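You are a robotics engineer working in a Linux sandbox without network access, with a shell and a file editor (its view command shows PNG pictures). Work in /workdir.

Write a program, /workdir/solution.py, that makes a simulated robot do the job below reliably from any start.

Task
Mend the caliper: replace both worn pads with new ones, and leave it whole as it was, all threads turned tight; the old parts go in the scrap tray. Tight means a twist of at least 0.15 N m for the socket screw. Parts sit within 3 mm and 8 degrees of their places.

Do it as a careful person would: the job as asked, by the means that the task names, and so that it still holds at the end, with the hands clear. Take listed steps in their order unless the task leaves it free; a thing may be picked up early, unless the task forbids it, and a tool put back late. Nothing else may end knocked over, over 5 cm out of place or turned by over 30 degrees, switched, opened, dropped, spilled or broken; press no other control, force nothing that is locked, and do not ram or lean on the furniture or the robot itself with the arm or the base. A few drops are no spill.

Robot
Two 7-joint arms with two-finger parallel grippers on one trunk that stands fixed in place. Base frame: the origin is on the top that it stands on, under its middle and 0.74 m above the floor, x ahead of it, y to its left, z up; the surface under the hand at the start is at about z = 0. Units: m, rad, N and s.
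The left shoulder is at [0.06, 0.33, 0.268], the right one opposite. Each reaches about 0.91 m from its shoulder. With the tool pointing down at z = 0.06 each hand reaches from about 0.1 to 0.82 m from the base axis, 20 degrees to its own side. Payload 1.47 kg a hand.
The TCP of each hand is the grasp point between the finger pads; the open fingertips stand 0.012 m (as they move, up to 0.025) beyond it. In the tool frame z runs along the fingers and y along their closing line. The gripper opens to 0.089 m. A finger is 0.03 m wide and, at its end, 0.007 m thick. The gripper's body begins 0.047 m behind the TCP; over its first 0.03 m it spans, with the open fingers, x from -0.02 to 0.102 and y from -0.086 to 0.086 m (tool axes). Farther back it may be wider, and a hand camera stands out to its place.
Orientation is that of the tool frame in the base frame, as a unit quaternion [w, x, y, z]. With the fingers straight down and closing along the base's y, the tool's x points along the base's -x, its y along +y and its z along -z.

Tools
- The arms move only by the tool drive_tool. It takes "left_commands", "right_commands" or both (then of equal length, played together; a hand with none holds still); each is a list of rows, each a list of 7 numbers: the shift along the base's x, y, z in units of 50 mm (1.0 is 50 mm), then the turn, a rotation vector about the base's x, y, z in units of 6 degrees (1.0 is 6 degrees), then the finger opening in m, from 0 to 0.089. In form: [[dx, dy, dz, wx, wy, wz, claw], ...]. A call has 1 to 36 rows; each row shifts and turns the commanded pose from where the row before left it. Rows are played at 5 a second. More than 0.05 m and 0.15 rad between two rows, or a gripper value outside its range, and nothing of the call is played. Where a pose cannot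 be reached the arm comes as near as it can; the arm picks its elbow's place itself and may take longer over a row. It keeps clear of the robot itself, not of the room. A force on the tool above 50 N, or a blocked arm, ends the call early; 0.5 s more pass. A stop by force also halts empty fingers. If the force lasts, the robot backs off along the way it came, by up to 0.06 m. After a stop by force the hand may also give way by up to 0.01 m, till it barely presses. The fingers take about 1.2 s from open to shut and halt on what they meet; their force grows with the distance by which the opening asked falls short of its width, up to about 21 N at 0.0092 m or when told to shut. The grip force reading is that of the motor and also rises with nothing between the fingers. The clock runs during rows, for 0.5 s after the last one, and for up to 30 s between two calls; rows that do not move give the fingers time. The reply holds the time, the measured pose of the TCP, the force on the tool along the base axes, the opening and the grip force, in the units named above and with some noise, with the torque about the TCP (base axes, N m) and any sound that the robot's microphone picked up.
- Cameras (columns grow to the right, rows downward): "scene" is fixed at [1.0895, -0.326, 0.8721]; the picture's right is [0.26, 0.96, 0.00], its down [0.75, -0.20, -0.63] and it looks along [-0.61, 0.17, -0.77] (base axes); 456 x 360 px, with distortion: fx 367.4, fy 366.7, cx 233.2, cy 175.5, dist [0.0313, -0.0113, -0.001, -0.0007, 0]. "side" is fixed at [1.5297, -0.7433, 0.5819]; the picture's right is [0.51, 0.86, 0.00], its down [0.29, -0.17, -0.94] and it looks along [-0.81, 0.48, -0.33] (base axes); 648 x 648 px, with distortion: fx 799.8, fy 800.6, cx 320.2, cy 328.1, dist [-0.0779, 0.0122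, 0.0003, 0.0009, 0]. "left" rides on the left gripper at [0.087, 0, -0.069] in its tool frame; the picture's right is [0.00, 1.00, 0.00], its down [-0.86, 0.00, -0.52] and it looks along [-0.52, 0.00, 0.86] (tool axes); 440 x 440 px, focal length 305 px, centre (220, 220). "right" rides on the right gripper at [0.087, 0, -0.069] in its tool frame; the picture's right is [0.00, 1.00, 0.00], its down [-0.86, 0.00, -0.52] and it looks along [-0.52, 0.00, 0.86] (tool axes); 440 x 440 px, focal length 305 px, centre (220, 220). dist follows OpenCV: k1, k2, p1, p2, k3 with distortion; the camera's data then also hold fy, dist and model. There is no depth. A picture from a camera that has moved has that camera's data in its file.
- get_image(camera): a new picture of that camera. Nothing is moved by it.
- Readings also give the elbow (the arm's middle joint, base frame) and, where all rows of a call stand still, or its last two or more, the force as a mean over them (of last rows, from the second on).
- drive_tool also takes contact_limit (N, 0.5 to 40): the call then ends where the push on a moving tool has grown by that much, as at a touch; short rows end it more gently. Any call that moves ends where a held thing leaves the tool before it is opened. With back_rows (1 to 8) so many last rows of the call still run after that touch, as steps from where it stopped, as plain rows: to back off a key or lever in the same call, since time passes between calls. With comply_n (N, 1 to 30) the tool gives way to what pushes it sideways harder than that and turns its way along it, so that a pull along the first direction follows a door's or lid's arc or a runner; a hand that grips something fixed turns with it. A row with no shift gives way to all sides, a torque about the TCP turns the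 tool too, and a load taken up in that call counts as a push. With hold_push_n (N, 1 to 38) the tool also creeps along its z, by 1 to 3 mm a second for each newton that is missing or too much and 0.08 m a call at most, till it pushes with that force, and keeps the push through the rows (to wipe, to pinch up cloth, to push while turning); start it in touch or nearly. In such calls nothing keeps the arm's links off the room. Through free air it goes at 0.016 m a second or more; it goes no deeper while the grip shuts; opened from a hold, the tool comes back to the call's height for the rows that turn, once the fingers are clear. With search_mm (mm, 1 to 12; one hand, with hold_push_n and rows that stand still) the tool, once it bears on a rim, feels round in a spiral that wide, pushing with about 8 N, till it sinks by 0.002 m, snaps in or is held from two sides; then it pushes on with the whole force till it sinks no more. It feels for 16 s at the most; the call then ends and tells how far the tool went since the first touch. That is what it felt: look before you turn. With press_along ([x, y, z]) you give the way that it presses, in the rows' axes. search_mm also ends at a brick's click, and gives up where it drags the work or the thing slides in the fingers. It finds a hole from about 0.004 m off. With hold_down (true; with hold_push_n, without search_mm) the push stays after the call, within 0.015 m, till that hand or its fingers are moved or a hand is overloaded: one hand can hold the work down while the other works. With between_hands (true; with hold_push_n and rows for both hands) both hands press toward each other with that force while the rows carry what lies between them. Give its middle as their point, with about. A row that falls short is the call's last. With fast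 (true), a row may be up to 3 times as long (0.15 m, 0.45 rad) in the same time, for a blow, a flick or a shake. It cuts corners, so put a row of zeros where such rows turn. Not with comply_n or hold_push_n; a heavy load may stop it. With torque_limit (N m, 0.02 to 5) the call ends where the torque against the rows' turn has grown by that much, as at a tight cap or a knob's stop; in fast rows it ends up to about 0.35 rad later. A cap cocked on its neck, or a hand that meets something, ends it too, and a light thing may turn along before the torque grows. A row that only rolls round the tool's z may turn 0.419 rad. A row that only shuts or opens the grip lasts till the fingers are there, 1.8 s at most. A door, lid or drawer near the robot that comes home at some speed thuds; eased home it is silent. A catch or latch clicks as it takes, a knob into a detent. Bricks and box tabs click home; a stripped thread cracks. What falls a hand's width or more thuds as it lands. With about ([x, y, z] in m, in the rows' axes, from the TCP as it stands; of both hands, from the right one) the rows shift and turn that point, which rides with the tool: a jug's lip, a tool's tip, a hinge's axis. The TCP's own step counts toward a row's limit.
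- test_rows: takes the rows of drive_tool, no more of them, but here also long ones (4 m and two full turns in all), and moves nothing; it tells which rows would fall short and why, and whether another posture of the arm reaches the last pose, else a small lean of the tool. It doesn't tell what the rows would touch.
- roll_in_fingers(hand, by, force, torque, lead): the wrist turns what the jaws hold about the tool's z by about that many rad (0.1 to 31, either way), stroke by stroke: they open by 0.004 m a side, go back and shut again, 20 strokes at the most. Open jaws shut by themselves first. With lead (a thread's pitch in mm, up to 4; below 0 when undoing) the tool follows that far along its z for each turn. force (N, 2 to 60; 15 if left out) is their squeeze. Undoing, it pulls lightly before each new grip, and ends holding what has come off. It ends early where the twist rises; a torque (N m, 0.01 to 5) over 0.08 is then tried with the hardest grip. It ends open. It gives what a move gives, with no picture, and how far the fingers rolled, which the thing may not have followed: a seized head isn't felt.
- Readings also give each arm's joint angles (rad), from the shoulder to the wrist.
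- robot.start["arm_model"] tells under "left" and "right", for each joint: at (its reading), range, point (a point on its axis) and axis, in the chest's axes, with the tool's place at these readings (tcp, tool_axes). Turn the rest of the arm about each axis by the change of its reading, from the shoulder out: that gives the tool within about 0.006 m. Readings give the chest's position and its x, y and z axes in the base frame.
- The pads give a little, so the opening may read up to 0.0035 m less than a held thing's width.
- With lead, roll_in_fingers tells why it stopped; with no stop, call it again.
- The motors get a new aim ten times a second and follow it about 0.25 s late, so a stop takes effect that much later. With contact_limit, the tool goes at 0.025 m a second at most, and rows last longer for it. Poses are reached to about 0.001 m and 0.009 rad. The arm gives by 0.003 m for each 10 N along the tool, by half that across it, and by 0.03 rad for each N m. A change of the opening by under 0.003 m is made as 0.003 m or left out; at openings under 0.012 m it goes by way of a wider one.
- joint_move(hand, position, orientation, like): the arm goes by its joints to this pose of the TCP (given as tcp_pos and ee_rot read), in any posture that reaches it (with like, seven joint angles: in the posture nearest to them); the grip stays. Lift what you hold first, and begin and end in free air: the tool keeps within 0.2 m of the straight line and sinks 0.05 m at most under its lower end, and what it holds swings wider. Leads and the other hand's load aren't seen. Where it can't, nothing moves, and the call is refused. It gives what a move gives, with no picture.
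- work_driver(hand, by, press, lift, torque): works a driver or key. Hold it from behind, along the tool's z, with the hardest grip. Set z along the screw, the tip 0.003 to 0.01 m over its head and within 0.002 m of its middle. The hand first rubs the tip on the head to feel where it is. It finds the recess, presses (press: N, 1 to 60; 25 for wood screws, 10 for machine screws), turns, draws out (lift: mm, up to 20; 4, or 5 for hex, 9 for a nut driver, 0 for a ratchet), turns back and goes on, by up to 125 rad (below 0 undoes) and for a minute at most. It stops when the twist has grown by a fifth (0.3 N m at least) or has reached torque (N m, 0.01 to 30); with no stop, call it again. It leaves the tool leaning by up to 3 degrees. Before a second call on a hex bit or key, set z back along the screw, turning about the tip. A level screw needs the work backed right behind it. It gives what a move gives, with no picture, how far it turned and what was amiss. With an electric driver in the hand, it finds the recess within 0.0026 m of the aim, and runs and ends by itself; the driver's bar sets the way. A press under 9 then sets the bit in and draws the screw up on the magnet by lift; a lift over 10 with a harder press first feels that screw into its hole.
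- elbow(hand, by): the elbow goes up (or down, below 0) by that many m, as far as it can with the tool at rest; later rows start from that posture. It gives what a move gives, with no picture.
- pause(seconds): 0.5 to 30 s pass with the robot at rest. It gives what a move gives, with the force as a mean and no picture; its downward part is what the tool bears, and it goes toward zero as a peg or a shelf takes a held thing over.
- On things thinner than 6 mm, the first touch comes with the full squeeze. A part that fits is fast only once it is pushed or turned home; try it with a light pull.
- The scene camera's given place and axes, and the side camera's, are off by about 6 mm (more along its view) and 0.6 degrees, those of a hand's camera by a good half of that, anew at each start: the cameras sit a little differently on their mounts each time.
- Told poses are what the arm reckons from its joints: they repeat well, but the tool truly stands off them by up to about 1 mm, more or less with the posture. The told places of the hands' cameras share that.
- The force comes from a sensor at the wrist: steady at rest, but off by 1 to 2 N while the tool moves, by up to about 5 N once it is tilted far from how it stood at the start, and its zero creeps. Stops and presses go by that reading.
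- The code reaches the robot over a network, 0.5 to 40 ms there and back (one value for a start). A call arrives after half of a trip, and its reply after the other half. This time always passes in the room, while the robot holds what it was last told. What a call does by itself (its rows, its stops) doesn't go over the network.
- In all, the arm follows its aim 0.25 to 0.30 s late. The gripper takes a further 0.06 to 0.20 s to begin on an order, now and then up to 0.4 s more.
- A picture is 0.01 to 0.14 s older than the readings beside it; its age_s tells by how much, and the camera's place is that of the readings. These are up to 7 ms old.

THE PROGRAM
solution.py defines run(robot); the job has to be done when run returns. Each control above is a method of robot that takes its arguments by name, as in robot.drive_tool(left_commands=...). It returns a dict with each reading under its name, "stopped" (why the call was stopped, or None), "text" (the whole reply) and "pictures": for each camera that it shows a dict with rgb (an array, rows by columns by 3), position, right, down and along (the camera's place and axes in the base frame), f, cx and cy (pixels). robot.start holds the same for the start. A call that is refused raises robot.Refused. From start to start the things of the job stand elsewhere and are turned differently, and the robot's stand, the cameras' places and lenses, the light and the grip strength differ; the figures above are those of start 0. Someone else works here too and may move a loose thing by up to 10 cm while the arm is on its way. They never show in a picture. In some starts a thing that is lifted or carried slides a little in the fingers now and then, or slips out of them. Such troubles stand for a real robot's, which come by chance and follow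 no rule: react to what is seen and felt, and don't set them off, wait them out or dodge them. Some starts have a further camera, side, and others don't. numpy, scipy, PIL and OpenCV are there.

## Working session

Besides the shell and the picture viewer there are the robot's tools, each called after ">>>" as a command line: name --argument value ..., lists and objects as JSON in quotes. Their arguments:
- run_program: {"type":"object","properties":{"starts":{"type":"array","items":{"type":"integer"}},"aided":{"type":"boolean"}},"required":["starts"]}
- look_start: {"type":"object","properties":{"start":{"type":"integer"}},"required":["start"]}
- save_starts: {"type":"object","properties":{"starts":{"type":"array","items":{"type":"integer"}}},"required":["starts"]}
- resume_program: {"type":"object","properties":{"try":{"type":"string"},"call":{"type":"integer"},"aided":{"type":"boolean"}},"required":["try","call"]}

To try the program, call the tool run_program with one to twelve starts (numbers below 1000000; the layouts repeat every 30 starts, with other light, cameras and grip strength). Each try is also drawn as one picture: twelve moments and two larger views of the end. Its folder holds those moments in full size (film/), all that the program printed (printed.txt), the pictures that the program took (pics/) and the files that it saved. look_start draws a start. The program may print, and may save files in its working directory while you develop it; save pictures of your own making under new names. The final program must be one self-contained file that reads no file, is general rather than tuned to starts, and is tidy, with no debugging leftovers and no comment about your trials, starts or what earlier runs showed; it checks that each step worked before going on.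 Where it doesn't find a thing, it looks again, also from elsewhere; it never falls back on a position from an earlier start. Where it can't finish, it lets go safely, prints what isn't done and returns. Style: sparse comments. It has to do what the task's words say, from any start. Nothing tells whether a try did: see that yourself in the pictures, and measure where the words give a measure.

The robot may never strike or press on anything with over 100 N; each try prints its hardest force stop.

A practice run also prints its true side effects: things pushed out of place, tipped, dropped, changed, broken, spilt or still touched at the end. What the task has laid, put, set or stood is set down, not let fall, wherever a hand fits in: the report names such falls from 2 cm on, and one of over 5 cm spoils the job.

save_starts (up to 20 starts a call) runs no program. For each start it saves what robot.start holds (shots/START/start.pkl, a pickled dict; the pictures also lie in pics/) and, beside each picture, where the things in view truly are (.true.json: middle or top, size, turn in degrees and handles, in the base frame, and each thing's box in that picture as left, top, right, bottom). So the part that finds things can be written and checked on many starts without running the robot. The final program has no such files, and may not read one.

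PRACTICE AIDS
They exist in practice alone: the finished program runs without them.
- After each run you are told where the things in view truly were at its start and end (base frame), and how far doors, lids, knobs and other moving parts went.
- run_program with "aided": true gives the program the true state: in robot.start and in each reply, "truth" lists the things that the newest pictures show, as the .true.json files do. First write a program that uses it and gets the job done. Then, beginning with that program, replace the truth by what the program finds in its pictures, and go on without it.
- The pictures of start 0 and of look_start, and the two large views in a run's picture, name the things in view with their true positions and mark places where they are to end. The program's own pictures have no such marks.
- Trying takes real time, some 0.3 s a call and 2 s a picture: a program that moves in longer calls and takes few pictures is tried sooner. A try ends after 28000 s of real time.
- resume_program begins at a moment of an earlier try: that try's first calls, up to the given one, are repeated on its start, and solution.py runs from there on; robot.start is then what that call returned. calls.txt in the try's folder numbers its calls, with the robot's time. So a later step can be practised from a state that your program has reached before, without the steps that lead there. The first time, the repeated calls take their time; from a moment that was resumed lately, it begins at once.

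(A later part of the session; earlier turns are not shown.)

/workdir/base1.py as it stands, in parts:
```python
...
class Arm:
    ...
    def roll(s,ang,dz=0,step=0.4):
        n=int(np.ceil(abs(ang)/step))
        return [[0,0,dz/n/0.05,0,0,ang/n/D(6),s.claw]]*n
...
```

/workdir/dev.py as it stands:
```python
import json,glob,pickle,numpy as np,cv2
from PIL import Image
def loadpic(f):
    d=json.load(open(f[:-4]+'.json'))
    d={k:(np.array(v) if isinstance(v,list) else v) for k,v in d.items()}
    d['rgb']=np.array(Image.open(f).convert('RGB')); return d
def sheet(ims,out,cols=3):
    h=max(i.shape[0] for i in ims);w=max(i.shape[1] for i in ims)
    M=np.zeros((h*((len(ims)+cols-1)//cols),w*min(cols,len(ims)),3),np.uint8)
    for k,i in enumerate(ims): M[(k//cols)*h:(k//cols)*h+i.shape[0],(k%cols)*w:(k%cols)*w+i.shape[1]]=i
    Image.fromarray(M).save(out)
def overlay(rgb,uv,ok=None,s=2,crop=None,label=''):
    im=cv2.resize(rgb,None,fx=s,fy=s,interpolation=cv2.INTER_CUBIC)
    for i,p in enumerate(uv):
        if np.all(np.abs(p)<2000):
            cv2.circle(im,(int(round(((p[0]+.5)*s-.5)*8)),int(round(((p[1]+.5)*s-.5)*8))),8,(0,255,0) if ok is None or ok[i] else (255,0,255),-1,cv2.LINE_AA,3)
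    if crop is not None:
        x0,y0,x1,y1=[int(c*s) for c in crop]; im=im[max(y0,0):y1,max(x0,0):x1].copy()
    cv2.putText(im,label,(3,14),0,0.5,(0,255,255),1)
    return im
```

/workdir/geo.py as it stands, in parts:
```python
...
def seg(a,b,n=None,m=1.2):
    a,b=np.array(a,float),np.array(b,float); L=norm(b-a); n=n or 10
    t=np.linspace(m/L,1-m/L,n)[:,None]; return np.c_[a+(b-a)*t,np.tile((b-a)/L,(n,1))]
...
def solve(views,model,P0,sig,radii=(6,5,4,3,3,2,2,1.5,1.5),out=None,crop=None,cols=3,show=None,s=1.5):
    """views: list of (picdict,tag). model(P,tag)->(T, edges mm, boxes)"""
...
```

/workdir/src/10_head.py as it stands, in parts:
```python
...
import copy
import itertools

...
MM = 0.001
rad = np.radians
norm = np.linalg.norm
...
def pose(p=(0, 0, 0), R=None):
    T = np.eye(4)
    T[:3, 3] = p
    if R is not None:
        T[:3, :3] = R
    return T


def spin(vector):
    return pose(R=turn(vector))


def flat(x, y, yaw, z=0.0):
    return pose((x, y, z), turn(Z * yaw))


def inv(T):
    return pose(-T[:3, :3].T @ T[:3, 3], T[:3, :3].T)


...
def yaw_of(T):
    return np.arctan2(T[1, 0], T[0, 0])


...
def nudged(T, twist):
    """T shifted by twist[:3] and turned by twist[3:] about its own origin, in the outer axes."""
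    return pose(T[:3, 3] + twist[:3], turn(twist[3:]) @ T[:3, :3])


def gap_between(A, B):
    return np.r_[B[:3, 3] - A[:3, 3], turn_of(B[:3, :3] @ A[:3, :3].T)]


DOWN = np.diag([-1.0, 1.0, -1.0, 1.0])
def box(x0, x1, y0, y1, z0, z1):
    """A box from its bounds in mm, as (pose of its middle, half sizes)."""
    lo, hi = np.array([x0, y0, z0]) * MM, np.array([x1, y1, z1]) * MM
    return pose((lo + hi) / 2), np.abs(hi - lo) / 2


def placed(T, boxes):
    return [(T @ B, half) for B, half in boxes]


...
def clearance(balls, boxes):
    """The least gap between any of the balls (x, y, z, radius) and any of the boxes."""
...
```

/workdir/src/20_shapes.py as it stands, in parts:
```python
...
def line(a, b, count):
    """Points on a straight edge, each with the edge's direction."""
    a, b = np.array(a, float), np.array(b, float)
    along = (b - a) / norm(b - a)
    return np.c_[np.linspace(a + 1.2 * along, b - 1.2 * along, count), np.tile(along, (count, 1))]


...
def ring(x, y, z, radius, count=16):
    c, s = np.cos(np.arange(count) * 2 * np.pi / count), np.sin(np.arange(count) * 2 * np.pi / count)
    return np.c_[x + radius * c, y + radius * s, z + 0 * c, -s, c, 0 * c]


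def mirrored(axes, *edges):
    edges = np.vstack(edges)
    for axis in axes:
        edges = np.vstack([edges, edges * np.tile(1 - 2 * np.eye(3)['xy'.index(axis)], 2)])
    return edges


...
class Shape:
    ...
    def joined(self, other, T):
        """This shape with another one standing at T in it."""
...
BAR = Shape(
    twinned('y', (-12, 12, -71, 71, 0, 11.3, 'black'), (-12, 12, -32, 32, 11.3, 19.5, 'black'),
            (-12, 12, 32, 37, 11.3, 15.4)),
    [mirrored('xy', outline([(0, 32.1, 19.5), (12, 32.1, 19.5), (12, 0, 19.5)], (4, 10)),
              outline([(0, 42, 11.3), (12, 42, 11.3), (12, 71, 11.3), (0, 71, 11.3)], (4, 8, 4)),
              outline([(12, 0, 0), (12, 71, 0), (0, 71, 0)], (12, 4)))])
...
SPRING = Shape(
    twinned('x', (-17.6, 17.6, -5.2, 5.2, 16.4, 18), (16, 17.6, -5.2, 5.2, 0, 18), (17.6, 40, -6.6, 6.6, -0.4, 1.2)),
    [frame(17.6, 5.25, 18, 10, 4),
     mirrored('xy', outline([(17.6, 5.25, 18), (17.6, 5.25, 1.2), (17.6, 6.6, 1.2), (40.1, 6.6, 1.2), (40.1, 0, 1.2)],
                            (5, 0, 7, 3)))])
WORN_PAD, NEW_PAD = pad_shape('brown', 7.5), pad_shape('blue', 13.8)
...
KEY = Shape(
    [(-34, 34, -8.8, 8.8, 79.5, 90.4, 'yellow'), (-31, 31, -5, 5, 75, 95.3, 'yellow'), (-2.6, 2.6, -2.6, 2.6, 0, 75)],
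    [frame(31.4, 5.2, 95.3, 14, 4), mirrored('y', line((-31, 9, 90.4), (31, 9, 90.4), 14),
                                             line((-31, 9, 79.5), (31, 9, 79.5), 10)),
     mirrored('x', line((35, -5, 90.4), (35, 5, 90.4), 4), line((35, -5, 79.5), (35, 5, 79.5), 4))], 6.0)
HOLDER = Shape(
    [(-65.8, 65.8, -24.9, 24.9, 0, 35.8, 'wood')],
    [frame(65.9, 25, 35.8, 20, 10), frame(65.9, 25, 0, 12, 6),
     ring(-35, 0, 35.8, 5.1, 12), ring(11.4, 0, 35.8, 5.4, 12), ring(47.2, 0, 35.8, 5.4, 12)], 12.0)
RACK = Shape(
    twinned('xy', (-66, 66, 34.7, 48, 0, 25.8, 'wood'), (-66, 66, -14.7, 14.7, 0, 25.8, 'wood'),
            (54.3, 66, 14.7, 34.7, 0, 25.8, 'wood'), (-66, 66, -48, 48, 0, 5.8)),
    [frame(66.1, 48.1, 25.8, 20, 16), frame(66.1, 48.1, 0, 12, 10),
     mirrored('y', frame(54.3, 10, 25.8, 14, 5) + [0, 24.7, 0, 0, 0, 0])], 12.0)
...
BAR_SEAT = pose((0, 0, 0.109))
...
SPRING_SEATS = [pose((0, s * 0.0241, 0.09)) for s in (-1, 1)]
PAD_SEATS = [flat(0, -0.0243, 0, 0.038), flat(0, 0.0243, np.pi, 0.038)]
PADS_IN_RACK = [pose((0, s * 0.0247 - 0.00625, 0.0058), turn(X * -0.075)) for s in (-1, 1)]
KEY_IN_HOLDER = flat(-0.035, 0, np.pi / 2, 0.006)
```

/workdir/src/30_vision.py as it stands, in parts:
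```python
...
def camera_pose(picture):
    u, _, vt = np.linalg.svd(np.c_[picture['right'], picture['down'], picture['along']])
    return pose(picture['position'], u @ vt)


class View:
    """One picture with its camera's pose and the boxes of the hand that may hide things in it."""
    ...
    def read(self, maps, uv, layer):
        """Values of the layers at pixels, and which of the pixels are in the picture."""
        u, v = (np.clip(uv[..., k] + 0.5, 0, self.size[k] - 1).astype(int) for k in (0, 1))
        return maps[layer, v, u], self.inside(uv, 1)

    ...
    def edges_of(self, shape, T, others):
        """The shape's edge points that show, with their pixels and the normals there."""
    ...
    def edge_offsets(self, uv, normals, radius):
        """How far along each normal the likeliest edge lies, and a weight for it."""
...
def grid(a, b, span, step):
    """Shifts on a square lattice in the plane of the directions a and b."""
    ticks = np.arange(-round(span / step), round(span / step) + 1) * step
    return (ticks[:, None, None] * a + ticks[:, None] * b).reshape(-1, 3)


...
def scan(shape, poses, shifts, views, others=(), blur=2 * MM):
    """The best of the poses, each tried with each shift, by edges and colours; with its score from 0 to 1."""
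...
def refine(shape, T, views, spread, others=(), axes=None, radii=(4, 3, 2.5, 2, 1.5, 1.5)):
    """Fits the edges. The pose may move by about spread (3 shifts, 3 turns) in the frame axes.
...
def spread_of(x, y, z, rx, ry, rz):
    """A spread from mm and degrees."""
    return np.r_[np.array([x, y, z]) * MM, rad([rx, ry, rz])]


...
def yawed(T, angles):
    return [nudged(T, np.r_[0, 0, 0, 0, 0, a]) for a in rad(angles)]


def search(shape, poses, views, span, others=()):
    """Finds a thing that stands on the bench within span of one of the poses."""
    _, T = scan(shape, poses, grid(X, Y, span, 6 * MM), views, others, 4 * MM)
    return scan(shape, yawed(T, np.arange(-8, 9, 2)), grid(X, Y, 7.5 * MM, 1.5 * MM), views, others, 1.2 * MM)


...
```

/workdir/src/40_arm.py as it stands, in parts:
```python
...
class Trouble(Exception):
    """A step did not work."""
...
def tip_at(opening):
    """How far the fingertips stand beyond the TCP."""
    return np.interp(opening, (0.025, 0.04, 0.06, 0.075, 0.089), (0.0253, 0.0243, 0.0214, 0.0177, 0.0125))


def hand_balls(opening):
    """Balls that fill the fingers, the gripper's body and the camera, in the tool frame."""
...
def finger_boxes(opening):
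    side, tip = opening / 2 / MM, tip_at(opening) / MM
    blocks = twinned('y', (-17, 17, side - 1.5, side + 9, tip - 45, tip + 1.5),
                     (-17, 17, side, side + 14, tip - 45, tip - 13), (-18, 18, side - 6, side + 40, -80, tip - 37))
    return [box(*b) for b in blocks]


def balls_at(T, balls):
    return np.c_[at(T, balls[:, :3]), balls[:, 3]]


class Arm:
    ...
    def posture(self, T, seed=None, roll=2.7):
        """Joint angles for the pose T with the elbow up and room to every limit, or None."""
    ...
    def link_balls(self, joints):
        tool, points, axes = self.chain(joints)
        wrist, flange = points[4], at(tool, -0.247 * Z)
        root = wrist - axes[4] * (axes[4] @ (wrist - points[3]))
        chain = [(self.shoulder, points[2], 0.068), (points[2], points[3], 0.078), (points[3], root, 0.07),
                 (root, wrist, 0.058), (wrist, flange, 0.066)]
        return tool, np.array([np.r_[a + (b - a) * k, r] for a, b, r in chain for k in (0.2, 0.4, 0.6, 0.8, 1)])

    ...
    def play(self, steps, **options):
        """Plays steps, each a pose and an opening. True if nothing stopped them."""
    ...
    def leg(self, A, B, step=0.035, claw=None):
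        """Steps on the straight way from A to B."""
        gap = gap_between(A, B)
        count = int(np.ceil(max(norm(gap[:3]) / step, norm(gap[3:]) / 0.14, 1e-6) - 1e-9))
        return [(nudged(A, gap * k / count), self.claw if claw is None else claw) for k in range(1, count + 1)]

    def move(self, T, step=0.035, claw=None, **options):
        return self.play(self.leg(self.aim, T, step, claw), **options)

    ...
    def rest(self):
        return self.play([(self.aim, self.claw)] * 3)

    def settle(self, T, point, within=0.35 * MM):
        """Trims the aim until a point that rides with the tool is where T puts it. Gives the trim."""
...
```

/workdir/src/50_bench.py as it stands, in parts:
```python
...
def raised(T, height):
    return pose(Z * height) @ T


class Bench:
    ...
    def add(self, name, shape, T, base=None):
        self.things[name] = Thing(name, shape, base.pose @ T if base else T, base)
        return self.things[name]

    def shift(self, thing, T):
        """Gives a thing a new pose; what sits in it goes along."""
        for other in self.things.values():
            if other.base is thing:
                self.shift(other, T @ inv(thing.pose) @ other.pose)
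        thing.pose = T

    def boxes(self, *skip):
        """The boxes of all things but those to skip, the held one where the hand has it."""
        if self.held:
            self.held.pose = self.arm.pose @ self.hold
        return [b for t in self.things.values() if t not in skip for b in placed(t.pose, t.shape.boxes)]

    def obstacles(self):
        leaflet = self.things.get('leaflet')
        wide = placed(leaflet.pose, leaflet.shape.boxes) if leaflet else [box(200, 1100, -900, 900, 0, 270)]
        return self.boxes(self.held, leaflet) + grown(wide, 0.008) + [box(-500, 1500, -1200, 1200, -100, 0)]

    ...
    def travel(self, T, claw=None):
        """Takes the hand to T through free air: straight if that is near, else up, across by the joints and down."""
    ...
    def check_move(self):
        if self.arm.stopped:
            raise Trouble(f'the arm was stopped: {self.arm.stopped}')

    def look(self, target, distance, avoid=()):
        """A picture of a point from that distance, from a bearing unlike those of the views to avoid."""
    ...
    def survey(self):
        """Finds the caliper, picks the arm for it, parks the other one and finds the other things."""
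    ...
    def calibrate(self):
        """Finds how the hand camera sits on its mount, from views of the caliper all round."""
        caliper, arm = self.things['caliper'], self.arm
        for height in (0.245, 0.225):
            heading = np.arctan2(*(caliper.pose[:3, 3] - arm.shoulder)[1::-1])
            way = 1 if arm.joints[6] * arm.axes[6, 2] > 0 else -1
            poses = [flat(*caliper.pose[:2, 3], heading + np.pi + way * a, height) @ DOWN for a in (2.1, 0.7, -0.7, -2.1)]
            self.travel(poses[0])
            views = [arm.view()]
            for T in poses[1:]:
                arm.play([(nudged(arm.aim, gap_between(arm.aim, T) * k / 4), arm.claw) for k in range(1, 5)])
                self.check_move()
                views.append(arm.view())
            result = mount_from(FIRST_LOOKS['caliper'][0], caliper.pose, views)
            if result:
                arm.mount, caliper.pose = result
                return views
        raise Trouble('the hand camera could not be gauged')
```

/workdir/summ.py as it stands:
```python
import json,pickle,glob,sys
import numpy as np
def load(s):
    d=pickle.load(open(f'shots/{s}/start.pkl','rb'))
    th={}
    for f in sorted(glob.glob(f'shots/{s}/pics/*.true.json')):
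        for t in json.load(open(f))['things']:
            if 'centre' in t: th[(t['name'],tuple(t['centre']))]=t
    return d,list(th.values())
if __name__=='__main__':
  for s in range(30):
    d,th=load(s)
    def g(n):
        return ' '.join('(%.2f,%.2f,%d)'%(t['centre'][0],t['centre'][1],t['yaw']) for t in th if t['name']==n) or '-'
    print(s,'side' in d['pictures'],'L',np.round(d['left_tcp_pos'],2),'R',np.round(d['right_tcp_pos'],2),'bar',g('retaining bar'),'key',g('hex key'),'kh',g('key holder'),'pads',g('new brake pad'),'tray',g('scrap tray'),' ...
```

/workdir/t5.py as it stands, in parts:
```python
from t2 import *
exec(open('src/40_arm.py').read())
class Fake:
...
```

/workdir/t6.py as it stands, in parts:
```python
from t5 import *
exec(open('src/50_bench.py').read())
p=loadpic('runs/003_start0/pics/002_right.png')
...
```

```bash
cd /workdir; python3 - <<'E'
s=open('src/50_bench.py').read()
a=s.index("        for height in (0.245, 0.225):"); b=s.index("            result = mount_from")
s=s[:a]+'''        heading = np.arctan2(*(caliper.pose[:3, 3] - arm.shoulder)[1::-1])
        for height in (0.24, 0.22):
            way = 1 if arm.joints[6] * arm.axes[6, 2] > 0 else -1
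            poses = [pose(caliper.pose[:3, 3]) @ flat(0, 0, heading) @ flat(0, y, np.pi + way * angle, height) @ DOWN
                     for y, angle in way * np.array([[1, way]]) * [(-0.04, 2.1), (0.04, 0.7), (-0.04, -0.7), (0.04, -2.1)]]
            self.travel(poses[0])
            views = [arm.view()]
            for T in poses[1:]:
                arm.play([(nudged(arm.aim, gap_between(arm.aim, T) * k / 4), arm.claw) for k in range(1, 5)])
                self.check_move()
                views.append(arm.view())
'''+s[b:]
s=s.replace("for y, angle in way * np.array([[1, way]]) * [(-0.04, 2.1), (0.04, 0.7), (-0.04, -0.7), (0.04, -2.1)]]","for y, angle in ((-0.04, 2.1), (0.04, 0.7), (-0.04, -0.7), (0.04, -2.1))]")
open('src/50_bench.py','w').write(s)
s=open('src/20_shapes.py').read()
s=s.replace("mirrored('x', line((35, -5, 90.4), (35, 5, 90.4), 4), line((35, -5, 79.5), (35, 5, 79.5), 4))], 6.0)",
"""mirrored('x', line((35, -5, 90.4), (35, 5, 90.4), 4), line((35, -5, 79.5), (35, 5, 79.5), 4)),
     ring(0, 0, 0, 3.2, 12)], 6.0)""")
open('src/20_shapes.py','w').write(s)
E
cat > src/60_handling.py <<'E'

# ---------------------------------------------------------------- picking and placing

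Grip = namedtuple('Grip', 'tool width claw cost')
HOVER = 0.09
IN_PLACE = spread_of(1.5, 1.5, 0.4, 0.1, 0.1, 0.7)


def grips(height, closing, width, depth, leans, cost=0.0):
    """Grips round a point on a part's z, closing along its 'x' or 'y', leaning about the closing line."""
    found = []
    for flip, lean in itertools.product((0, np.pi), sorted({s * rad(a) for a in leans for s in (-1, 1)})):
        tip = (depth - 4 * abs(np.sin(lean))) * MM
        tool = (flat(0, 0, flip + (closing == 'x') * np.pi / 2, height * MM) @ DOWN @ spin(Y * lean)
                @ pose((0.0108 * np.sin(lean), 0, tip - tip_at(width * MM))))
        found.append(Grip(tool, width * MM, (width + 9) * MM, cost + abs(lean)))
    return found


PAD_GRIPS = grips(61, 'x', 30, 6.5, (0, 10, 20, 30, 45)) + grips(62, 'y', 5, 6.5, (0, 8, 15), 0.6)
GRIPS = {
    BAR: grips(13, 'x', 24, 8, (0, 10, 20)),
    SPRING: grips(11, 'x', 35, 7, (0, 10, 20, 45)) + grips(12, 'y', 10.5, 6.5, (0, 10), 0.6),
    WORN_PAD: PAD_GRIPS,
    NEW_PAD: PAD_GRIPS,
    KEY: grips(85, 'y', 18, 16, (0, 10, 20)),
}


class Handler(Bench):
    """Takes parts and sets them down, looking before each touch."""

    def sight(self, thing, view, spread, carried=()):
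        """Fits a thing near where it is thought to be. Gives the pose and the share of its edges that match."""
        others = self.boxes(thing, *carried)
        shape = thing.shape
        for part in carried:
            shape = shape.joined(part.shape, inv(thing.pose) @ part.pose)
        _, T = scan(shape, yawed(thing.pose, np.degrees(spread[5]) * np.array([0, -1, -0.5, 0.5, 1])),
                    grid(X, Y, 2 * spread[0], spread[0] / 3), [view], others, spread[0] / 3)
        return refine(shape, T, [view], spread, others, radii=(3, 2.5, 2, 1.5, 1.5))

    def locate(self, thing, view):
        """Finds a thing again in a fresh picture, and looks further if it has been moved. True if it had been."""
        before = thing.pose
        if thing.name == 'caliper':
            T, share = self.sight(thing, view, IN_PLACE)
            if share > 0.4:
                self.shift(thing, T)
            return False
        carried = [t for t in self.things.values() if t.base is thing and t.shape is not WORN_PAD]
        T, share = self.sight(thing, view, STANDING, carried)
        trace('locate', thing.name, share, gap_between(before, T))
        views = [view]
        while share < 0.55:
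            shape, others = thing.shape, self.boxes(thing, *carried)
            for part in carried:
                shape = shape.joined(part.shape, inv(thing.pose) @ part.pose)
            turns = np.arange(-40, 41, 8) if len(views) < 3 else np.arange(0, 360, 8)
            _, T = search(shape, yawed(before, turns), views[-2:], 0.125, others)
            T, share = refine(shape, T, views[-1:], STANDING, others)
            trace('searched', thing.name, share, gap_between(before, T))
            if share < 0.55:
                view = self.look(before[:3, 3], 0.33, views) if len(views) < 4 else None
                if view is None:
                    raise Trouble(f'the {thing.name} is not to be found')
                views.append(view)
        self.shift(thing, T)
        moved = gap_between(before, T)
        return len(views) > 1 or norm(moved[:3]) > 0.025 or norm(moved[3:]) > 0.2

    def reaches(self, T, grip):
        """How awkward it is to come down to the tool pose T with this grip; None if that can't be done."""
        low = self.arm.posture(T)
        high = None if low is None else self.arm.posture(raised(T, HOVER), low)
        if high is None:
            return None
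        balls = hand_balls(grip.claw)
        hands = np.vstack([balls_at(raised(T, h), balls) for h in (0, 0.008, 0.02, 0.045, HOVER)])
        links = np.vstack([self.arm.link_balls(joints)[1] for joints in (low, high)])
        if min(clearance(np.vstack([hands, links]), self.obstacles() + ROBOT[:3]), clearance(hands, ROBOT[3:])) < 0:
            return None
        return 0.05 * low[6] ** 2 + max(0.95 - min(low[3], high[3]), 0)

    def plan(self, part, places, choice=None):
        """The best grip that suits the part where it is and at one of the places (cost, pose), with that place."""
        start, best = part.pose, (np.inf, None, None)
        starts = [(grip, self.reaches(start @ grip.tool, grip)) for grip in choice or GRIPS[part.shape]]
        pairs = [(grip.cost + effort + cost, grip, T) for grip, effort in starts if effort is not None
                 for cost, T in places]
        for cost, grip, T in sorted(pairs, key=lambda pair: pair[0]):
            if cost >= best[0]:
                break
            cost += max(np.arccos(-(T @ grip.tool)[2, 2]) - np.arccos(-grip.tool[2, 2]), 0) * 0.3
            if cost < best[0]:
                part.pose = T
                effort = self.reaches(T @ grip.tool, grip)
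                if effort is not None and cost + effort < best[0]:
                    best = cost + effort, grip, T
        part.pose = start
        return best[1:]

    def inspect(self, part, view):
        """Finds a part in a fresh picture. True if it is not where it was thought to be."""
        if part.base is None:
            return self.locate(part, view)
        root = part.base if part.base.base is None else part.base.base
        if self.locate(root, view):
            return True
        T, share = self.sight(part, view, spread_of(1.2, 1.2, 0.5, 1, 0.5, 1))
        trace('inspect', part.name, share, gap_between(part.pose, T))
        if share > 0.45:
            part.pose = T
        return False

    def take(self, part, places, choice=None):
        """Picks a part up with a grip that suits one of the places, and gives that place."""
        arm = self.arm
        for _ in range(5):
            grip, place = self.plan(part, places(), choice)
            if grip is None:
                raise Trouble(f'no grip suits the {part.name}')
            trace('take', part.name, grip.width, np.round(grip.tool[:3, 2], 2), place[:3, 3])
            self.travel(raised(part.pose @ grip.tool, HOVER), grip.claw)
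            if self.inspect(part, arm.view()):
                continue
            T = part.pose @ grip.tool
            arm.move(raised(T, 0.018))
            T = pose(arm.settle(raised(T, 0.018), Z * 0.02, 0.6 * MM)) @ T
            if arm.move(T, 0.004, contact_limit=7) and arm.grip(0) and -0.004 < arm.opening - grip.width < 0.002:
                self.lift(part, grip)
                return place
            trace('missed', arm.stopped, arm.opening)
            arm.grip(grip.claw)
            arm.move(raised(T, HOVER))
        raise Trouble(f'the {part.name} could not be gripped')

    def lift(self, part, grip):
        arm = self.arm
        seen = inv(arm.pose) @ part.pose
        slide = gap_between(inv(grip.tool), seen)
        self.held, self.hold, self.grasp = part, nudged(inv(grip.tool), slide * [1, 0, 1, 0, 1, 0]), grip
        part.base, top = None, raised(arm.aim, HOVER)
        trace('gripped', arm.opening, slide)
        if not arm.move(raised(arm.aim, 0.016), 0.004, contact_limit=16):
            trace('lift stopped', arm.stopped)
            raise Trouble(f'the {part.name} does not come free')
        arm.move(top, 0.02)
        self.check_move()

    def gauge(self, view):
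        """Measures how the part lies in the fingers."""
        arm, part = self.arm, self.held
        axes = arm.pose @ pose(Z * 0.018)
        turns = [axes @ spin(Y * a) @ inv(axes) @ arm.pose @ self.hold for a in rad((0, -2, 2, -4, 4))]
        _, T = scan(part.shape, turns, grid(axes[:3, 0], axes[:3, 2], 0.003, 0.75 * MM), [view], blur=0.5 * MM)
        T, share = refine(part.shape, T, [view], spread_of(2, 0.6, 1.5, 0.7, 3, 0.7), axes=axes)
        trace('gauge', part.name, share, gap_between(self.hold, inv(arm.pose) @ T), arm.opening)
        if share > 0.45:
            self.hold = inv(arm.pose) @ T
        return share

    def lower(self, target, entry, limit=5):
        """Brings the held part down to target by feel, from entry above it. Gives how far short it stopped."""
        arm = self.arm
        T = target @ inv(self.hold)
        arm.move(raised(T, entry))
        self.check_move()
        T = pose(arm.settle(raised(T, entry), self.hold[:3, 3])) @ T
        marks = [(entry - 0.009, 0.0012), (0.004, 0.004), (-0.003, 0.001)] if entry > 0.02 else [(-0.003, 0.001)]
        steps, last = [], arm.aim
        for height, step in marks:
            steps += arm.leg(last, raised(T, height), step)
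            last = raised(T, height)
        arm.play(steps, contact_limit=limit)
        short = (arm.pose @ self.hold)[2, 3] - target[2, 3]
        trace('lowered', self.held.name, short, arm.stopped, arm.force, gap_between(target, arm.pose @ self.hold))
        return short

    def release(self, base):
        arm, part = self.arm, self.held
        part.pose, part.base, self.held = arm.pose @ self.hold, base, None
        arm.grip(self.grasp.claw)
        arm.play(arm.leg(arm.aim, raised(arm.aim, 0.02), 0.01) + arm.leg(raised(arm.aim, 0.02), raised(arm.aim, HOVER)))
        self.check_move()
E
sed -i 's/^import itertools/import itertools\nfrom collections import namedtuple/' src/10_head.py
cat > devtail.py <<'E'

# ---- development only
import pickle, base64, traceback, time as _time
np.set_printoptions(precision=4, suppress=True, linewidth=200)
_LAST = {}
def trace(*a):
    out = []
    for x in a:
        if isinstance(x, np.ndarray) and x.shape == (6,): x = np.round(x * 1000, 1)
        if isinstance(x, (float, np.floating)): x = round(float(x), 4)
        out.append(x)
    print('[%d %.0fs]' % (_LAST.get('n', 0), _LAST.get('t', 0)), *out)
class Spy:
    def __init__(s, robot, extra=None):
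        s._r = robot; s.Refused = robot.Refused; s.start = dict(extra or {}); s.start.update(robot.start)
        if extra: s.start['pictures'] = extra['pictures']
    def __getattr__(s, k):
        f = getattr(s._r, k)
        def g(**kw):
            r = f(**kw); _LAST['n'] = _LAST.get('n', 0) + 1; _LAST['t'] = r.get('t', _LAST.get('t', 0))
            if r.get('truth'): _LAST['truth'] = r['truth']
            ex = [l for l in r['text'].split('\n') if l and not l.startswith(('left_', 'right_', 'chest', 't:'))]
            if ex and k != 'get_image': trace('  <%s>' % k, ' | '.join(ex)[:330])
            return r
        return g
SHAPES = {k: v for k, v in globals().items() if isinstance(v, Shape)}
def save_state(job, tag):
    name = lambda s: next(k for k, v in SHAPES.items() if v is s)
    st = dict(n=_LAST['n'], side=job.arm.side, mount=job.arm.mount, home=job.arm.home, claw=job.arm.claw, aim=job.arm.aim,
              things=[(t.name, name(t.shape), t.pose, t.base and t.base.name) for t in job.things.values()],
              held=job.held and job.held.name, hold=job.hold, grasp=tuple(getattr(job, 'grasp', ()) or ()), tag=tag,
              start={k: (v if k != 'pictures' else dict.fromkeys(v)) for k, v in job.robot.start.items() if k in ('arm_model', 'pictures')})
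    pickle.dump(st, open('state_%03d.pkl' % _LAST['n'], 'wb')); trace('STATE', tag)
def load_state(cls, robot, blob):
    st = pickle.loads(base64.b64decode(blob)); _LAST['n'] = st['n']
    job = cls(Spy(robot, st['start'])); job.arm = a = [a for a in job.arms if a.side == st['side']][0]
    a.mount, a.home, a.claw, a.aim = st['mount'], st['home'], st['claw'], st['aim']
    for n, s, T, b in st['things']: job.add(n, SHAPES[s], T)
    for n, s, T, b in st['things']: job.things[n].base = b and job.things[b]
    job.held, job.hold = st['held'] and job.things[st['held']], st['hold']
    if st['grasp']: job.grasp = Grip(*st['grasp'])
    return job, st['tag']
E
cat > build.py <<'E'
import sys,glob,base64,re
src=''.join(open(f).read() for f in sorted(glob.glob('src/*.py')))
if len(sys.argv)>1 and sys.argv[1]!='final':
    src+=open('devtail.py').read()
    if len(sys.argv)>2: src+='\nBLOB=%r\n'%base64.b64encode(open(sys.argv[2],'rb').read()).decode()
    src+=open(sys.argv[1]).read()
else:
    src=''.join(l for l in src.splitlines(True) if not re.match(r'\s*trace\(',l))
compile(src,'s','exec'); open('solution.py','w').write(src); print(src.count('\n'),'lines')
E
cat > e1.py <<'E'
def unpack(job):
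    th = job.things
    cal, rack, holder = th['caliper'], th['rack'], th['holder']
    rack.shape, holder.shape = RACK, HOLDER
    job.add('key', KEY, KEY_IN_HOLDER, holder); job.add('bar', BAR, BAR_SEAT, cal)
    for k in (0, 1):
        job.add(f'new pad {k+1}', NEW_PAD, PADS_IN_RACK[k], rack)
        job.add(f'worn pad {k+1}', WORN_PAD, PAD_SEATS[k], cal)
        job.add(f'spring {k+1}', SPRING, SPRING_SEATS[k], cal)
def run(robot):
    job = Handler(Spy(robot)); th = job.things
    job.survey()
    for t in th.values(): trace(t.name, t.pose[:2, 3], np.degrees(yaw_of(t.pose)))
    job.calibrate(); trace('mount', gap_between(np.eye(4), job.arm.mount), th['caliper'].pose[:3, 3], np.degrees(yaw_of(th['caliper'].pose)))
    unpack(job); save_state(job, 'surveyed')
    cal = th['caliper']
    over = lambda: [(0, cal.pose @ flat(0, 0.058, a, 0.128)) for a in (0, 1.57, 3.14)]
    T = job.take(th['key'], over)
    job.travel(raised(T @ inv(job.hold), 0.03))
    v = job.arm.view(); job.gauge(v); job.locate(cal, v); trace(cal.pose[:3, 3])
    job.arm.rest(); save_state(job, 'key')
E
python3 build.py e1.py
```

```text
1088 lines
```

>>> run_program --starts '[0]' --aided true

```text
start 0: the program crashed; ended at 35 s after 10 calls; force stops 0; side effects: none; picture: runs/011_start0/film.png
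truly, at the start (base frame, m): new brake pad middle [0.762, -0.29, 0.04], turned 118.0 degrees; pad spring middle [0.583, -0.124, 0.099], turned 135.0 degrees; new brake pad middle [0.719, -0.313, 0.04], turned 118.0 degrees; pad spring middle [0.549, -0.158, 0.099], turned 135.0 degrees; retaining bar middle [0.566, -0.141, 0.119], turned 135.0 degrees; socket screw middle [0.607, -0.1, 0.114], turned 135.0 degrees; socket screw middle [0.525, -0.182, 0.114], turned 135.0 degrees; worn pad middle [0.582, -0.125, 0.072], turned 135.0 degrees; worn pad middle [0.55, -0.157, 0.072], turned -45.0 degrees; scrap tray top [0.272, 0.018, 0.004], turned 169.0 degrees; leaflet middle [0.364, -0.46, 0.133], turned 134.0 degrees; brake caliper middle [0.566, -0.141, 0.072], turned 135.0 degrees; hex key middle [0.599, -0.461, 0.054], turned -167.0 degrees; scrap tray middle [0.272, 0.018, 0.015], turned 169.0 degrees; key holder middle [0.591, -0.427, 0.018], turned 103.0 degrees
truly, at the end (base frame, m): new brake pad middle [0.762, -0.29, 0.04], turned 118.0 degrees; pad spring middle [0.583, -0.124, 0.099], turned 135.0 degrees; new brake pad middle [0.719, -0.313, 0.04], turned 118.0 degrees; pad spring middle [0.549, -0.158, 0.099], turned 135.0 degrees; retaining bar middle [0.566, -0.141, 0.119], turned 135.0 degrees; socket screw middle [0.607, -0.1, 0.114], turned 135.0 degrees; socket screw middle [0.525, -0.182, 0.114], turned 135.0 degrees; worn pad middle [0.582, -0.125, 0.072], turned 135.0 degrees; worn pad middle [0.55, -0.157, 0.072], turned -45.0 degrees; scrap tray top [0.272, 0.018, 0.004], turned 169.0 degrees; brake caliper middle [0.566, -0.141, 0.072], turned 135.0 degrees; pad holder middle [0.742, -0.301, 0.013], turned 118.0 degrees; hex key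 middle [0.599, -0.461, 0.054], turned -167.0 degrees; key holder middle [0.591, -0.427, 0.018], turned 103.0 degrees; leaflet middle [0.364, -0.46, 0.133], turned 134.0 degrees; scrap tray middle [0.272, 0.018, 0.015], turned 169.0 degrees
[1 1s]   <drive_tool> left joints allow a turn about the tool's z of: [0.698, -5.585]
[2 2s]   <drive_tool> right joints allow a turn about the tool's z of: [6.283, -1.571]
[7 14s] caliper [ 0.565 -0.142] 135.0
[7 14s] leaflet [ 0.3613 -0.4533] 135.0
[7 14s] tray [0.2704 0.0282] 78.0
[7 14s] holder [ 0.586 -0.424] 102.0
[7 14s] rack [ 0.743 -0.3  ] 117.0
Traceback (most recent call last):
  File "solution.py", line 1081, in run
    job.calibrate(); trace('mount', gap_between(np.eye(4), job.arm.mount), th['caliper'].pose[:3, 3], np.degrees(yaw_of(th['caliper'].pose)))
    ~~~~~~~~~~~~~^^
  File "solution.py", line 833, in calibrate
    arm.play([(nudged(arm.aim, gap_between(arm.aim, T) * k / 4), arm.claw) for k in range(1, 5)])
    ~~~~~~~~^^^^^^^^^^^^^^^^^^^^^^^^^^^^^^^^^^^^^^^^^^^^^^^^^^^^^^^^^^^^^^^^^^^^^^^^^^^^^^^^^^^^^
  File "solution.py", line 587, in play
    self.note(self.robot.drive_tool(**{f'{self.side}_commands': rows}, **options))
              ~~~~~~~~~~~~~~~~~~~~~^^^^^^^^^^^^^^^^^^^^^^^^^^^^^^^^^^^^^^^^^^^^^^
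  File "solution.py", line 1045, in g
    r = f(**kw); _LAST['n'] = _LAST.get('n', 0) + 1; _LAST['t'] = r.get('t', _LAST.get('t', 0))
Refused: row 1 steps farther than a row can; nothing moved
```

```bash
cd /workdir; python3 - <<'E'
s=open('src/40_arm.py').read()
s=s.replace('''    def move(self, T, step=0.035''','''    def roll(self, A, angle, step=0.4):
        """Steps that turn A about the upright through its TCP."""
        count = int(np.ceil(abs(angle) / step))
        return [(nudged(A, np.r_[0, 0, 0, 0, 0, angle * k / count]), self.claw) for k in range(1, count + 1)]

    def move(self, T, step=0.035''')
open('src/40_arm.py','w').write(s)
s=open('src/50_bench.py').read()
s=s.replace('''                arm.play([(nudged(arm.aim, gap_between(arm.aim, T) * k / 4), arm.claw) for k in range(1, 5)])
''','''                steps = arm.roll(arm.aim, gap_between(arm.aim, T)[5])
                arm.play(steps + arm.leg(steps[-1][0], T) + [(T, arm.claw)])
''')
open('src/50_bench.py','w').write(s)
s=open('devtail.py').read()
s=s.replace("'chest', 't:'))]","'chest', 't:', 'left joints', 'right joints'))]")
open('devtail.py','w').write(s)
E
python3 build.py e1.py
```

```text
1094 lines
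```

>>> run_program --starts '[0]' --aided true

```text
start 0: the program ran to its end; ended at 61 s after 26 calls; force stops 0; side effects: cal key is still touched; picture: runs/012_start0/film.png
truly, at the start (base frame, m): new brake pad middle [0.762, -0.29, 0.04], turned 118.0 degrees; pad spring middle [0.583, -0.124, 0.099], turned 135.0 degrees; new brake pad middle [0.719, -0.313, 0.04], turned 118.0 degrees; pad spring middle [0.549, -0.158, 0.099], turned 135.0 degrees; retaining bar middle [0.566, -0.141, 0.119], turned 135.0 degrees; socket screw middle [0.607, -0.1, 0.114], turned 135.0 degrees; socket screw middle [0.525, -0.182, 0.114], turned 135.0 degrees; worn pad middle [0.582, -0.125, 0.072], turned 135.0 degrees; worn pad middle [0.55, -0.157, 0.072], turned -45.0 degrees; scrap tray top [0.272, 0.018, 0.004], turned 169.0 degrees; leaflet middle [0.364, -0.46, 0.133], turned 134.0 degrees; brake caliper middle [0.566, -0.141, 0.072], turned 135.0 degrees; hex key middle [0.599, -0.461, 0.054], turned -167.0 degrees; scrap tray middle [0.272, 0.018, 0.015], turned 169.0 degrees; key holder middle [0.591, -0.427, 0.018], turned 103.0 degrees
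truly, at the end (base frame, m): new brake pad middle [0.762, -0.29, 0.04], turned 118.0 degrees; pad spring middle [0.583, -0.124, 0.099], turned 135.0 degrees; new brake pad middle [0.719, -0.313, 0.04], turned 118.0 degrees; pad spring middle [0.549, -0.158, 0.099], turned 135.0 degrees; retaining bar middle [0.566, -0.141, 0.119], turned 135.0 degrees; socket screw middle [0.607, -0.1, 0.114], turned 135.0 degrees; socket screw middle [0.525, -0.182, 0.114], turned 135.0 degrees; worn pad middle [0.582, -0.125, 0.072], turned 135.0 degrees; worn pad middle [0.55, -0.157, 0.072], turned -45.0 degrees; scrap tray top [0.272, 0.018, 0.004], turned 169.0 degrees; hex key middle [0.526, -0.182, 0.205], turned -135.0 degrees; brake caliper middle [0.566, -0.141, 0.072], turned 135.0 degrees; pad holder middle [0.742, -0.301, 0.013], turned 118.0 degrees; key holder middle [0.591, -0.427, 0.018], turned 103.0 degrees; leaflet middle [0.364, -0.46, 0.133], turned 134.0 degrees; scrap tray middle [0.272, 0.018, 0.015], turned 169.0 degrees
[7 14s] caliper [ 0.565 -0.142] 135.0
[7 14s] leaflet [ 0.3653 -0.4573] 135.0
[7 14s] tray [0.2704 0.0282] 78.0
[7 14s] holder [ 0.587 -0.424] 102.0
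[7 14s] rack [ 0.746 -0.303] 117.0
[15 43s] mount [ 0.8  2.5  3.2 -4.6 -1.9 -8.3] [ 0.5658 -0.1415  0.    ] 134.9899
[15 43s] STATE surveyed
[15 43s] take key 0.018 [ 0.  0. -1.] [ 0.5248 -0.1825  0.128 ]
[18 50s] locate holder 0.8513 [ 4.3 -3.5  0.1 -0.9 -1.2 18.9]
[18 50s] inspect key 0.8218 [-0.1 -0.2  0.3 -2.5  2.   1.9]
[21 54s] gripped 0.018 [ 0.1 -0.2  0.2 -1.4  0.7 -1.6]
[25 59s] gauge key 0.66 [-1.3 -0.2  1.2  2.9 -4.7  1.9] 0.018
[25 59s] [ 0.5659 -0.1415 -0.    ]
[26 61s] STATE key
```

```bash
cd /workdir; ls runs/012_start0 runs/012_start0/pics | tr '\n' ' '; cat runs/012_start0/calls.txt | cut -c1-150; cat > lib.py <<'E'
import glob,time,sys
for f in sorted(glob.glob('src/*.py')): exec(open(f).read())
exec(open('devtail.py').read())
from dev import *
from summ import load
def hview(f,mount,opening=.089):
    p=loadpic(f); tool=camera_pose(p)@inv(pose((0.088,0,-0.069))@pose(R=CAMERA_IN_TOOL[:3,:3]))
    v=View(p,mount,placed(tool,finger_boxes(opening))); v.tool=tool; return v
def show(v,items,s=3,crop=None,label=''):
    U=[];O=[]
    for sh,T in items:
        others=[b for s2,T2 in items if T2 is not T for b in placed(T2,s2.boxes)]
        _,uv,n=v.edges_of(sh,T,others)
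        if len(uv): o,w=v.edge_offsets(uv,n,1.5); U.append(uv); O.append((abs(o)<.9)&(w>.3))
    return overlay(v.rgb,np.vstack(U),np.concatenate(O),s=s,crop=crop,label=label)
def state(f):
    st=pickle.load(open(f,'rb')); st['T']={n:T for n,s,T,b in st['things']}; st['S']={n:SHAPES[s] for n,s,T,b in st['things']}; return st
E
cat > t7.py <<'E'
from lib import *
st=state('runs/012_start0/state_026.pkl')
f=sorted(glob.glob('runs/012_start0/pics/*right.png'))[-1]
v=hview(f,st['mount'],.018)
print(st['hold'])
a=show(v,[(KEY,st['T']['key']),(CALIPER,st['T']['caliper']),(BAR,st['T']['bar']),(SCREW,st['T']['bar']@SCREWS_IN_BAR[1])],s=4,crop=(100,130,340,400))
sheet([a,overlay(v.rgb,[],s=12,crop=(180,150,260,240))],'v/a.png',2)
E
python3 t7.py
```

```text
runs/012_start0: calls.txt film film.png pics printed.txt solution.py state_015.pkl state_026.pkl  runs/012_start0/pics: 000_left.json 000_left.png 000_right.json 000_right.png 000_scene.json 000_scene.png 000_side.json 000_side.png 006_right.json 006_right.png 007_scene.json 007_scene.png 008_side.json 008_side.png 011_right.json 011_right.png 013_right.json 013_right.png 015_right.json 015_right.png 018_right.json 018_right.png 022_right.json 022_right.png 030_right.json 030_right.png 1 1.3 s drive_tool
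2 2.5 s drive_tool
3 11.5 s joint_move
4 13.7 s joint_move
5 13.7 s get_image
6 13.7 s get_image
7 13.7 s get_image
8 36.2 s joint_move
9 36.2 s get_image
10 38.4 s drive_tool
11 38.4 s get_image
12 40.5 s drive_tool
13 40.5 s get_image
14 42.7 s drive_tool
15 42.7 s get_image
16 47.7 s joint_move
17 49.6 s drive_tool
18 49.6 s get_image
19 51.1 s drive_tool
20 52.6 s drive_tool
21 53.9 s drive_tool
22 55.3 s drive_tool
23 56.7 s drive_tool
24 58.9 s joint_move
25 58.9 s get_image
26 61.1 s drive_tool
[[-1.     -0.0019  0.004  -0.0012]
 [-0.0019  1.      0.0029 -0.0002]
 [-0.0041  0.0029 -1.      0.0957]
 [ 0.      0.      0.      1.    ]]
```

View /workdir/v/a.png

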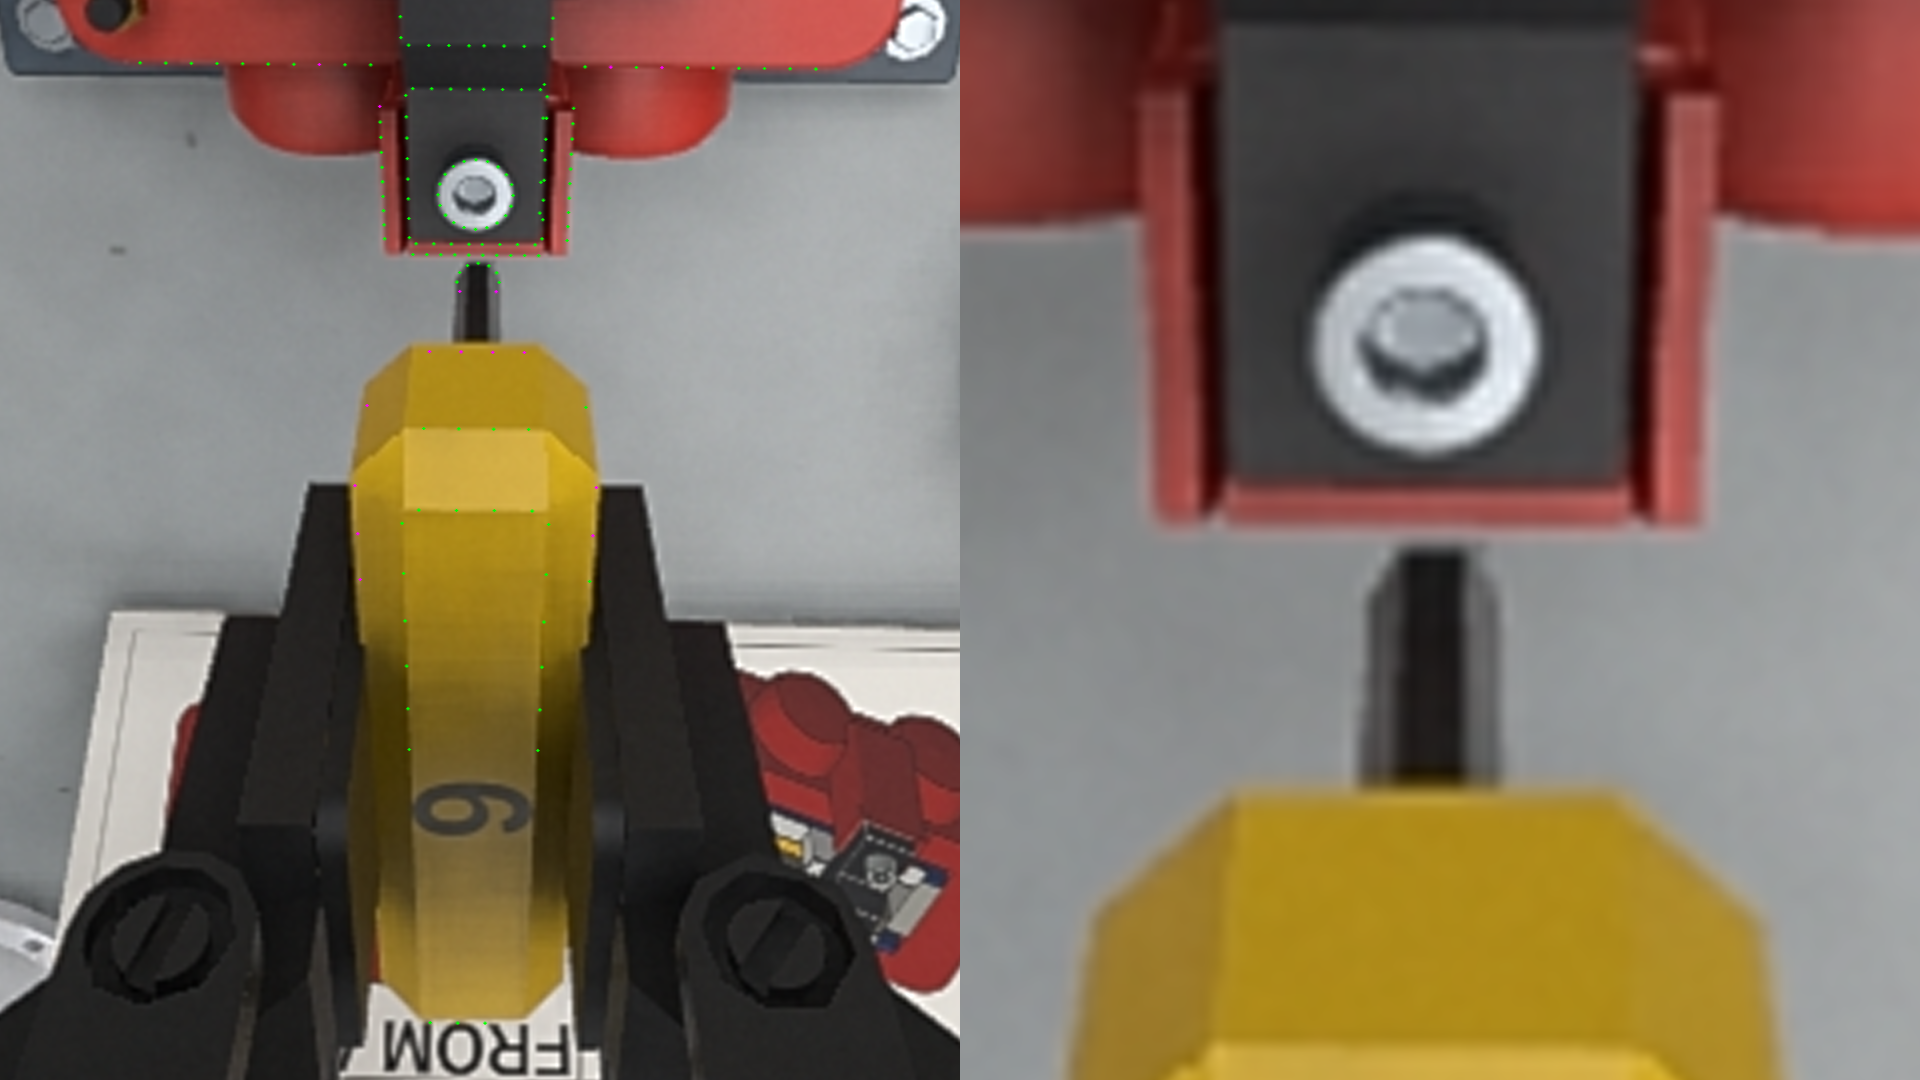

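```bash
cd /workdir; cat > g6.py <<'E'
from geo import *
import lib
st=lib.state('runs/012_start0/state_026.pkl')
m=gap_between(np.eye(4),st['mount'])*1000
def model(P,tag):
    g=type('g',(),P); E=[]
    for s in (1,-1):
        E+=[seg((-g.tl,s*g.tw,g.tz),(g.tl,s*g.tw,g.tz),24),seg((-g.tl,s*g.w,g.wz),(g.tl,s*g.w,g.wz),24),seg((-g.tl,s*g.w,g.wz2),(g.tl,s*g.w,g.wz2),24)]
        E+=[seg((s*g.tl,-5,g.tz),(s*g.tl,5,g.tz),8),seg((s*g.l,-5,g.wz),(s*g.l,5,g.wz),8),seg((s*g.l,-5,g.wz2),(s*g.l,5,g.wz2),8)]
        for t in (1,-1): E+=[seg((s*g.l,t*g.tw,g.wz2),(s*g.l,t*g.tw,g.wz),6),seg((s*g.tl,t*g.w,g.wz2),(s*g.tl,t*g.w,g.wz),6)]
        E+=[seg((s*g.f,-1.5,g.z0),(s*g.f,1.5,g.z0),5,.3),seg((0,s*g.c,1),(0,s*g.c,70),30)]
    B=[box(-34.5,34.5,-5,5,79,90),box(-31,31,-8.8,8.8,79,90),box(-31,31,-5,5,75,95),box(-2.6,2.6,-2.6,2.6,0,75)]
    T=TS[tag]
    if tag=='hand': B+=placed(inv(T)@tool,lib.finger_boxes(.018))
    else: B+=[box(-25,25,-60,60,-6,30)]
    return nudged(T,np.array([P[tag+str(k)] for k in range(6)])*MM),np.vstack(E),B
v=lib.hview('runs/012_start0/pics/030_right.png',st['mount']); tool=st['T']['key']@inv(st['hold'])
TS=dict(hand=tool@pose((0,0,.0943))@DOWN,hold=lib.state('runs/012_start0/state_026.pkl')['T']['holder']@lib.KEY_IN_HOLDER)
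P0=dict(tl=31,tw=5,tz=95,w=9,wz=91,wz2=79,l=35,f=3,c=3.4,z0=0,**{'c%d'%k:m[k] for k in range(6)},**{t+str(k):0 for t in TS for k in range(6)})
V=[(loadpic('runs/012_start0/pics/030_right.png'),'hand'),(loadpic('runs/012_start0/pics/022_right.png'),'hold')]
sig={'*':.7,'tz':.1,'w':.1,'l':.1,'z0':.2,'f':.2,**{'c%d'%k:0 for k in range(6)},**{t+str(k):(.4 if k<3 else 5) for t in TS for k in range(6)}}
P=solve(V,model,P0,sig,radii=(5,4,4,3,3,2,2,2,1.5,1.5),out='v/a.png',crop=(140,100,300,400),s=3.5)
E
python3 g6.py
```

```text
tl=31.37(0.11) tw=5.03(0.03) tz=95.05(0.09) w=9.10(0.03) wz=90.33(0.17) wz2=78.75(0.22) l=35.07(0.08) f=2.95(0.17) c=3.23(0.07) z0=0.02(0.19) hand0=-0.29(0.17) hand1=0.09(0.17) hand2=0.10(0.18) hand3=-0.27(1.58) hand4=5.02(1.58) hand5=0.47(2.24) hold0=-0.13(0.29) hold1=-0.08(0.25) hold2=0.43(0.29) hold3=-0.76(2.74) hold4=1.23(3.01) hold5=1.67(1.22)
```

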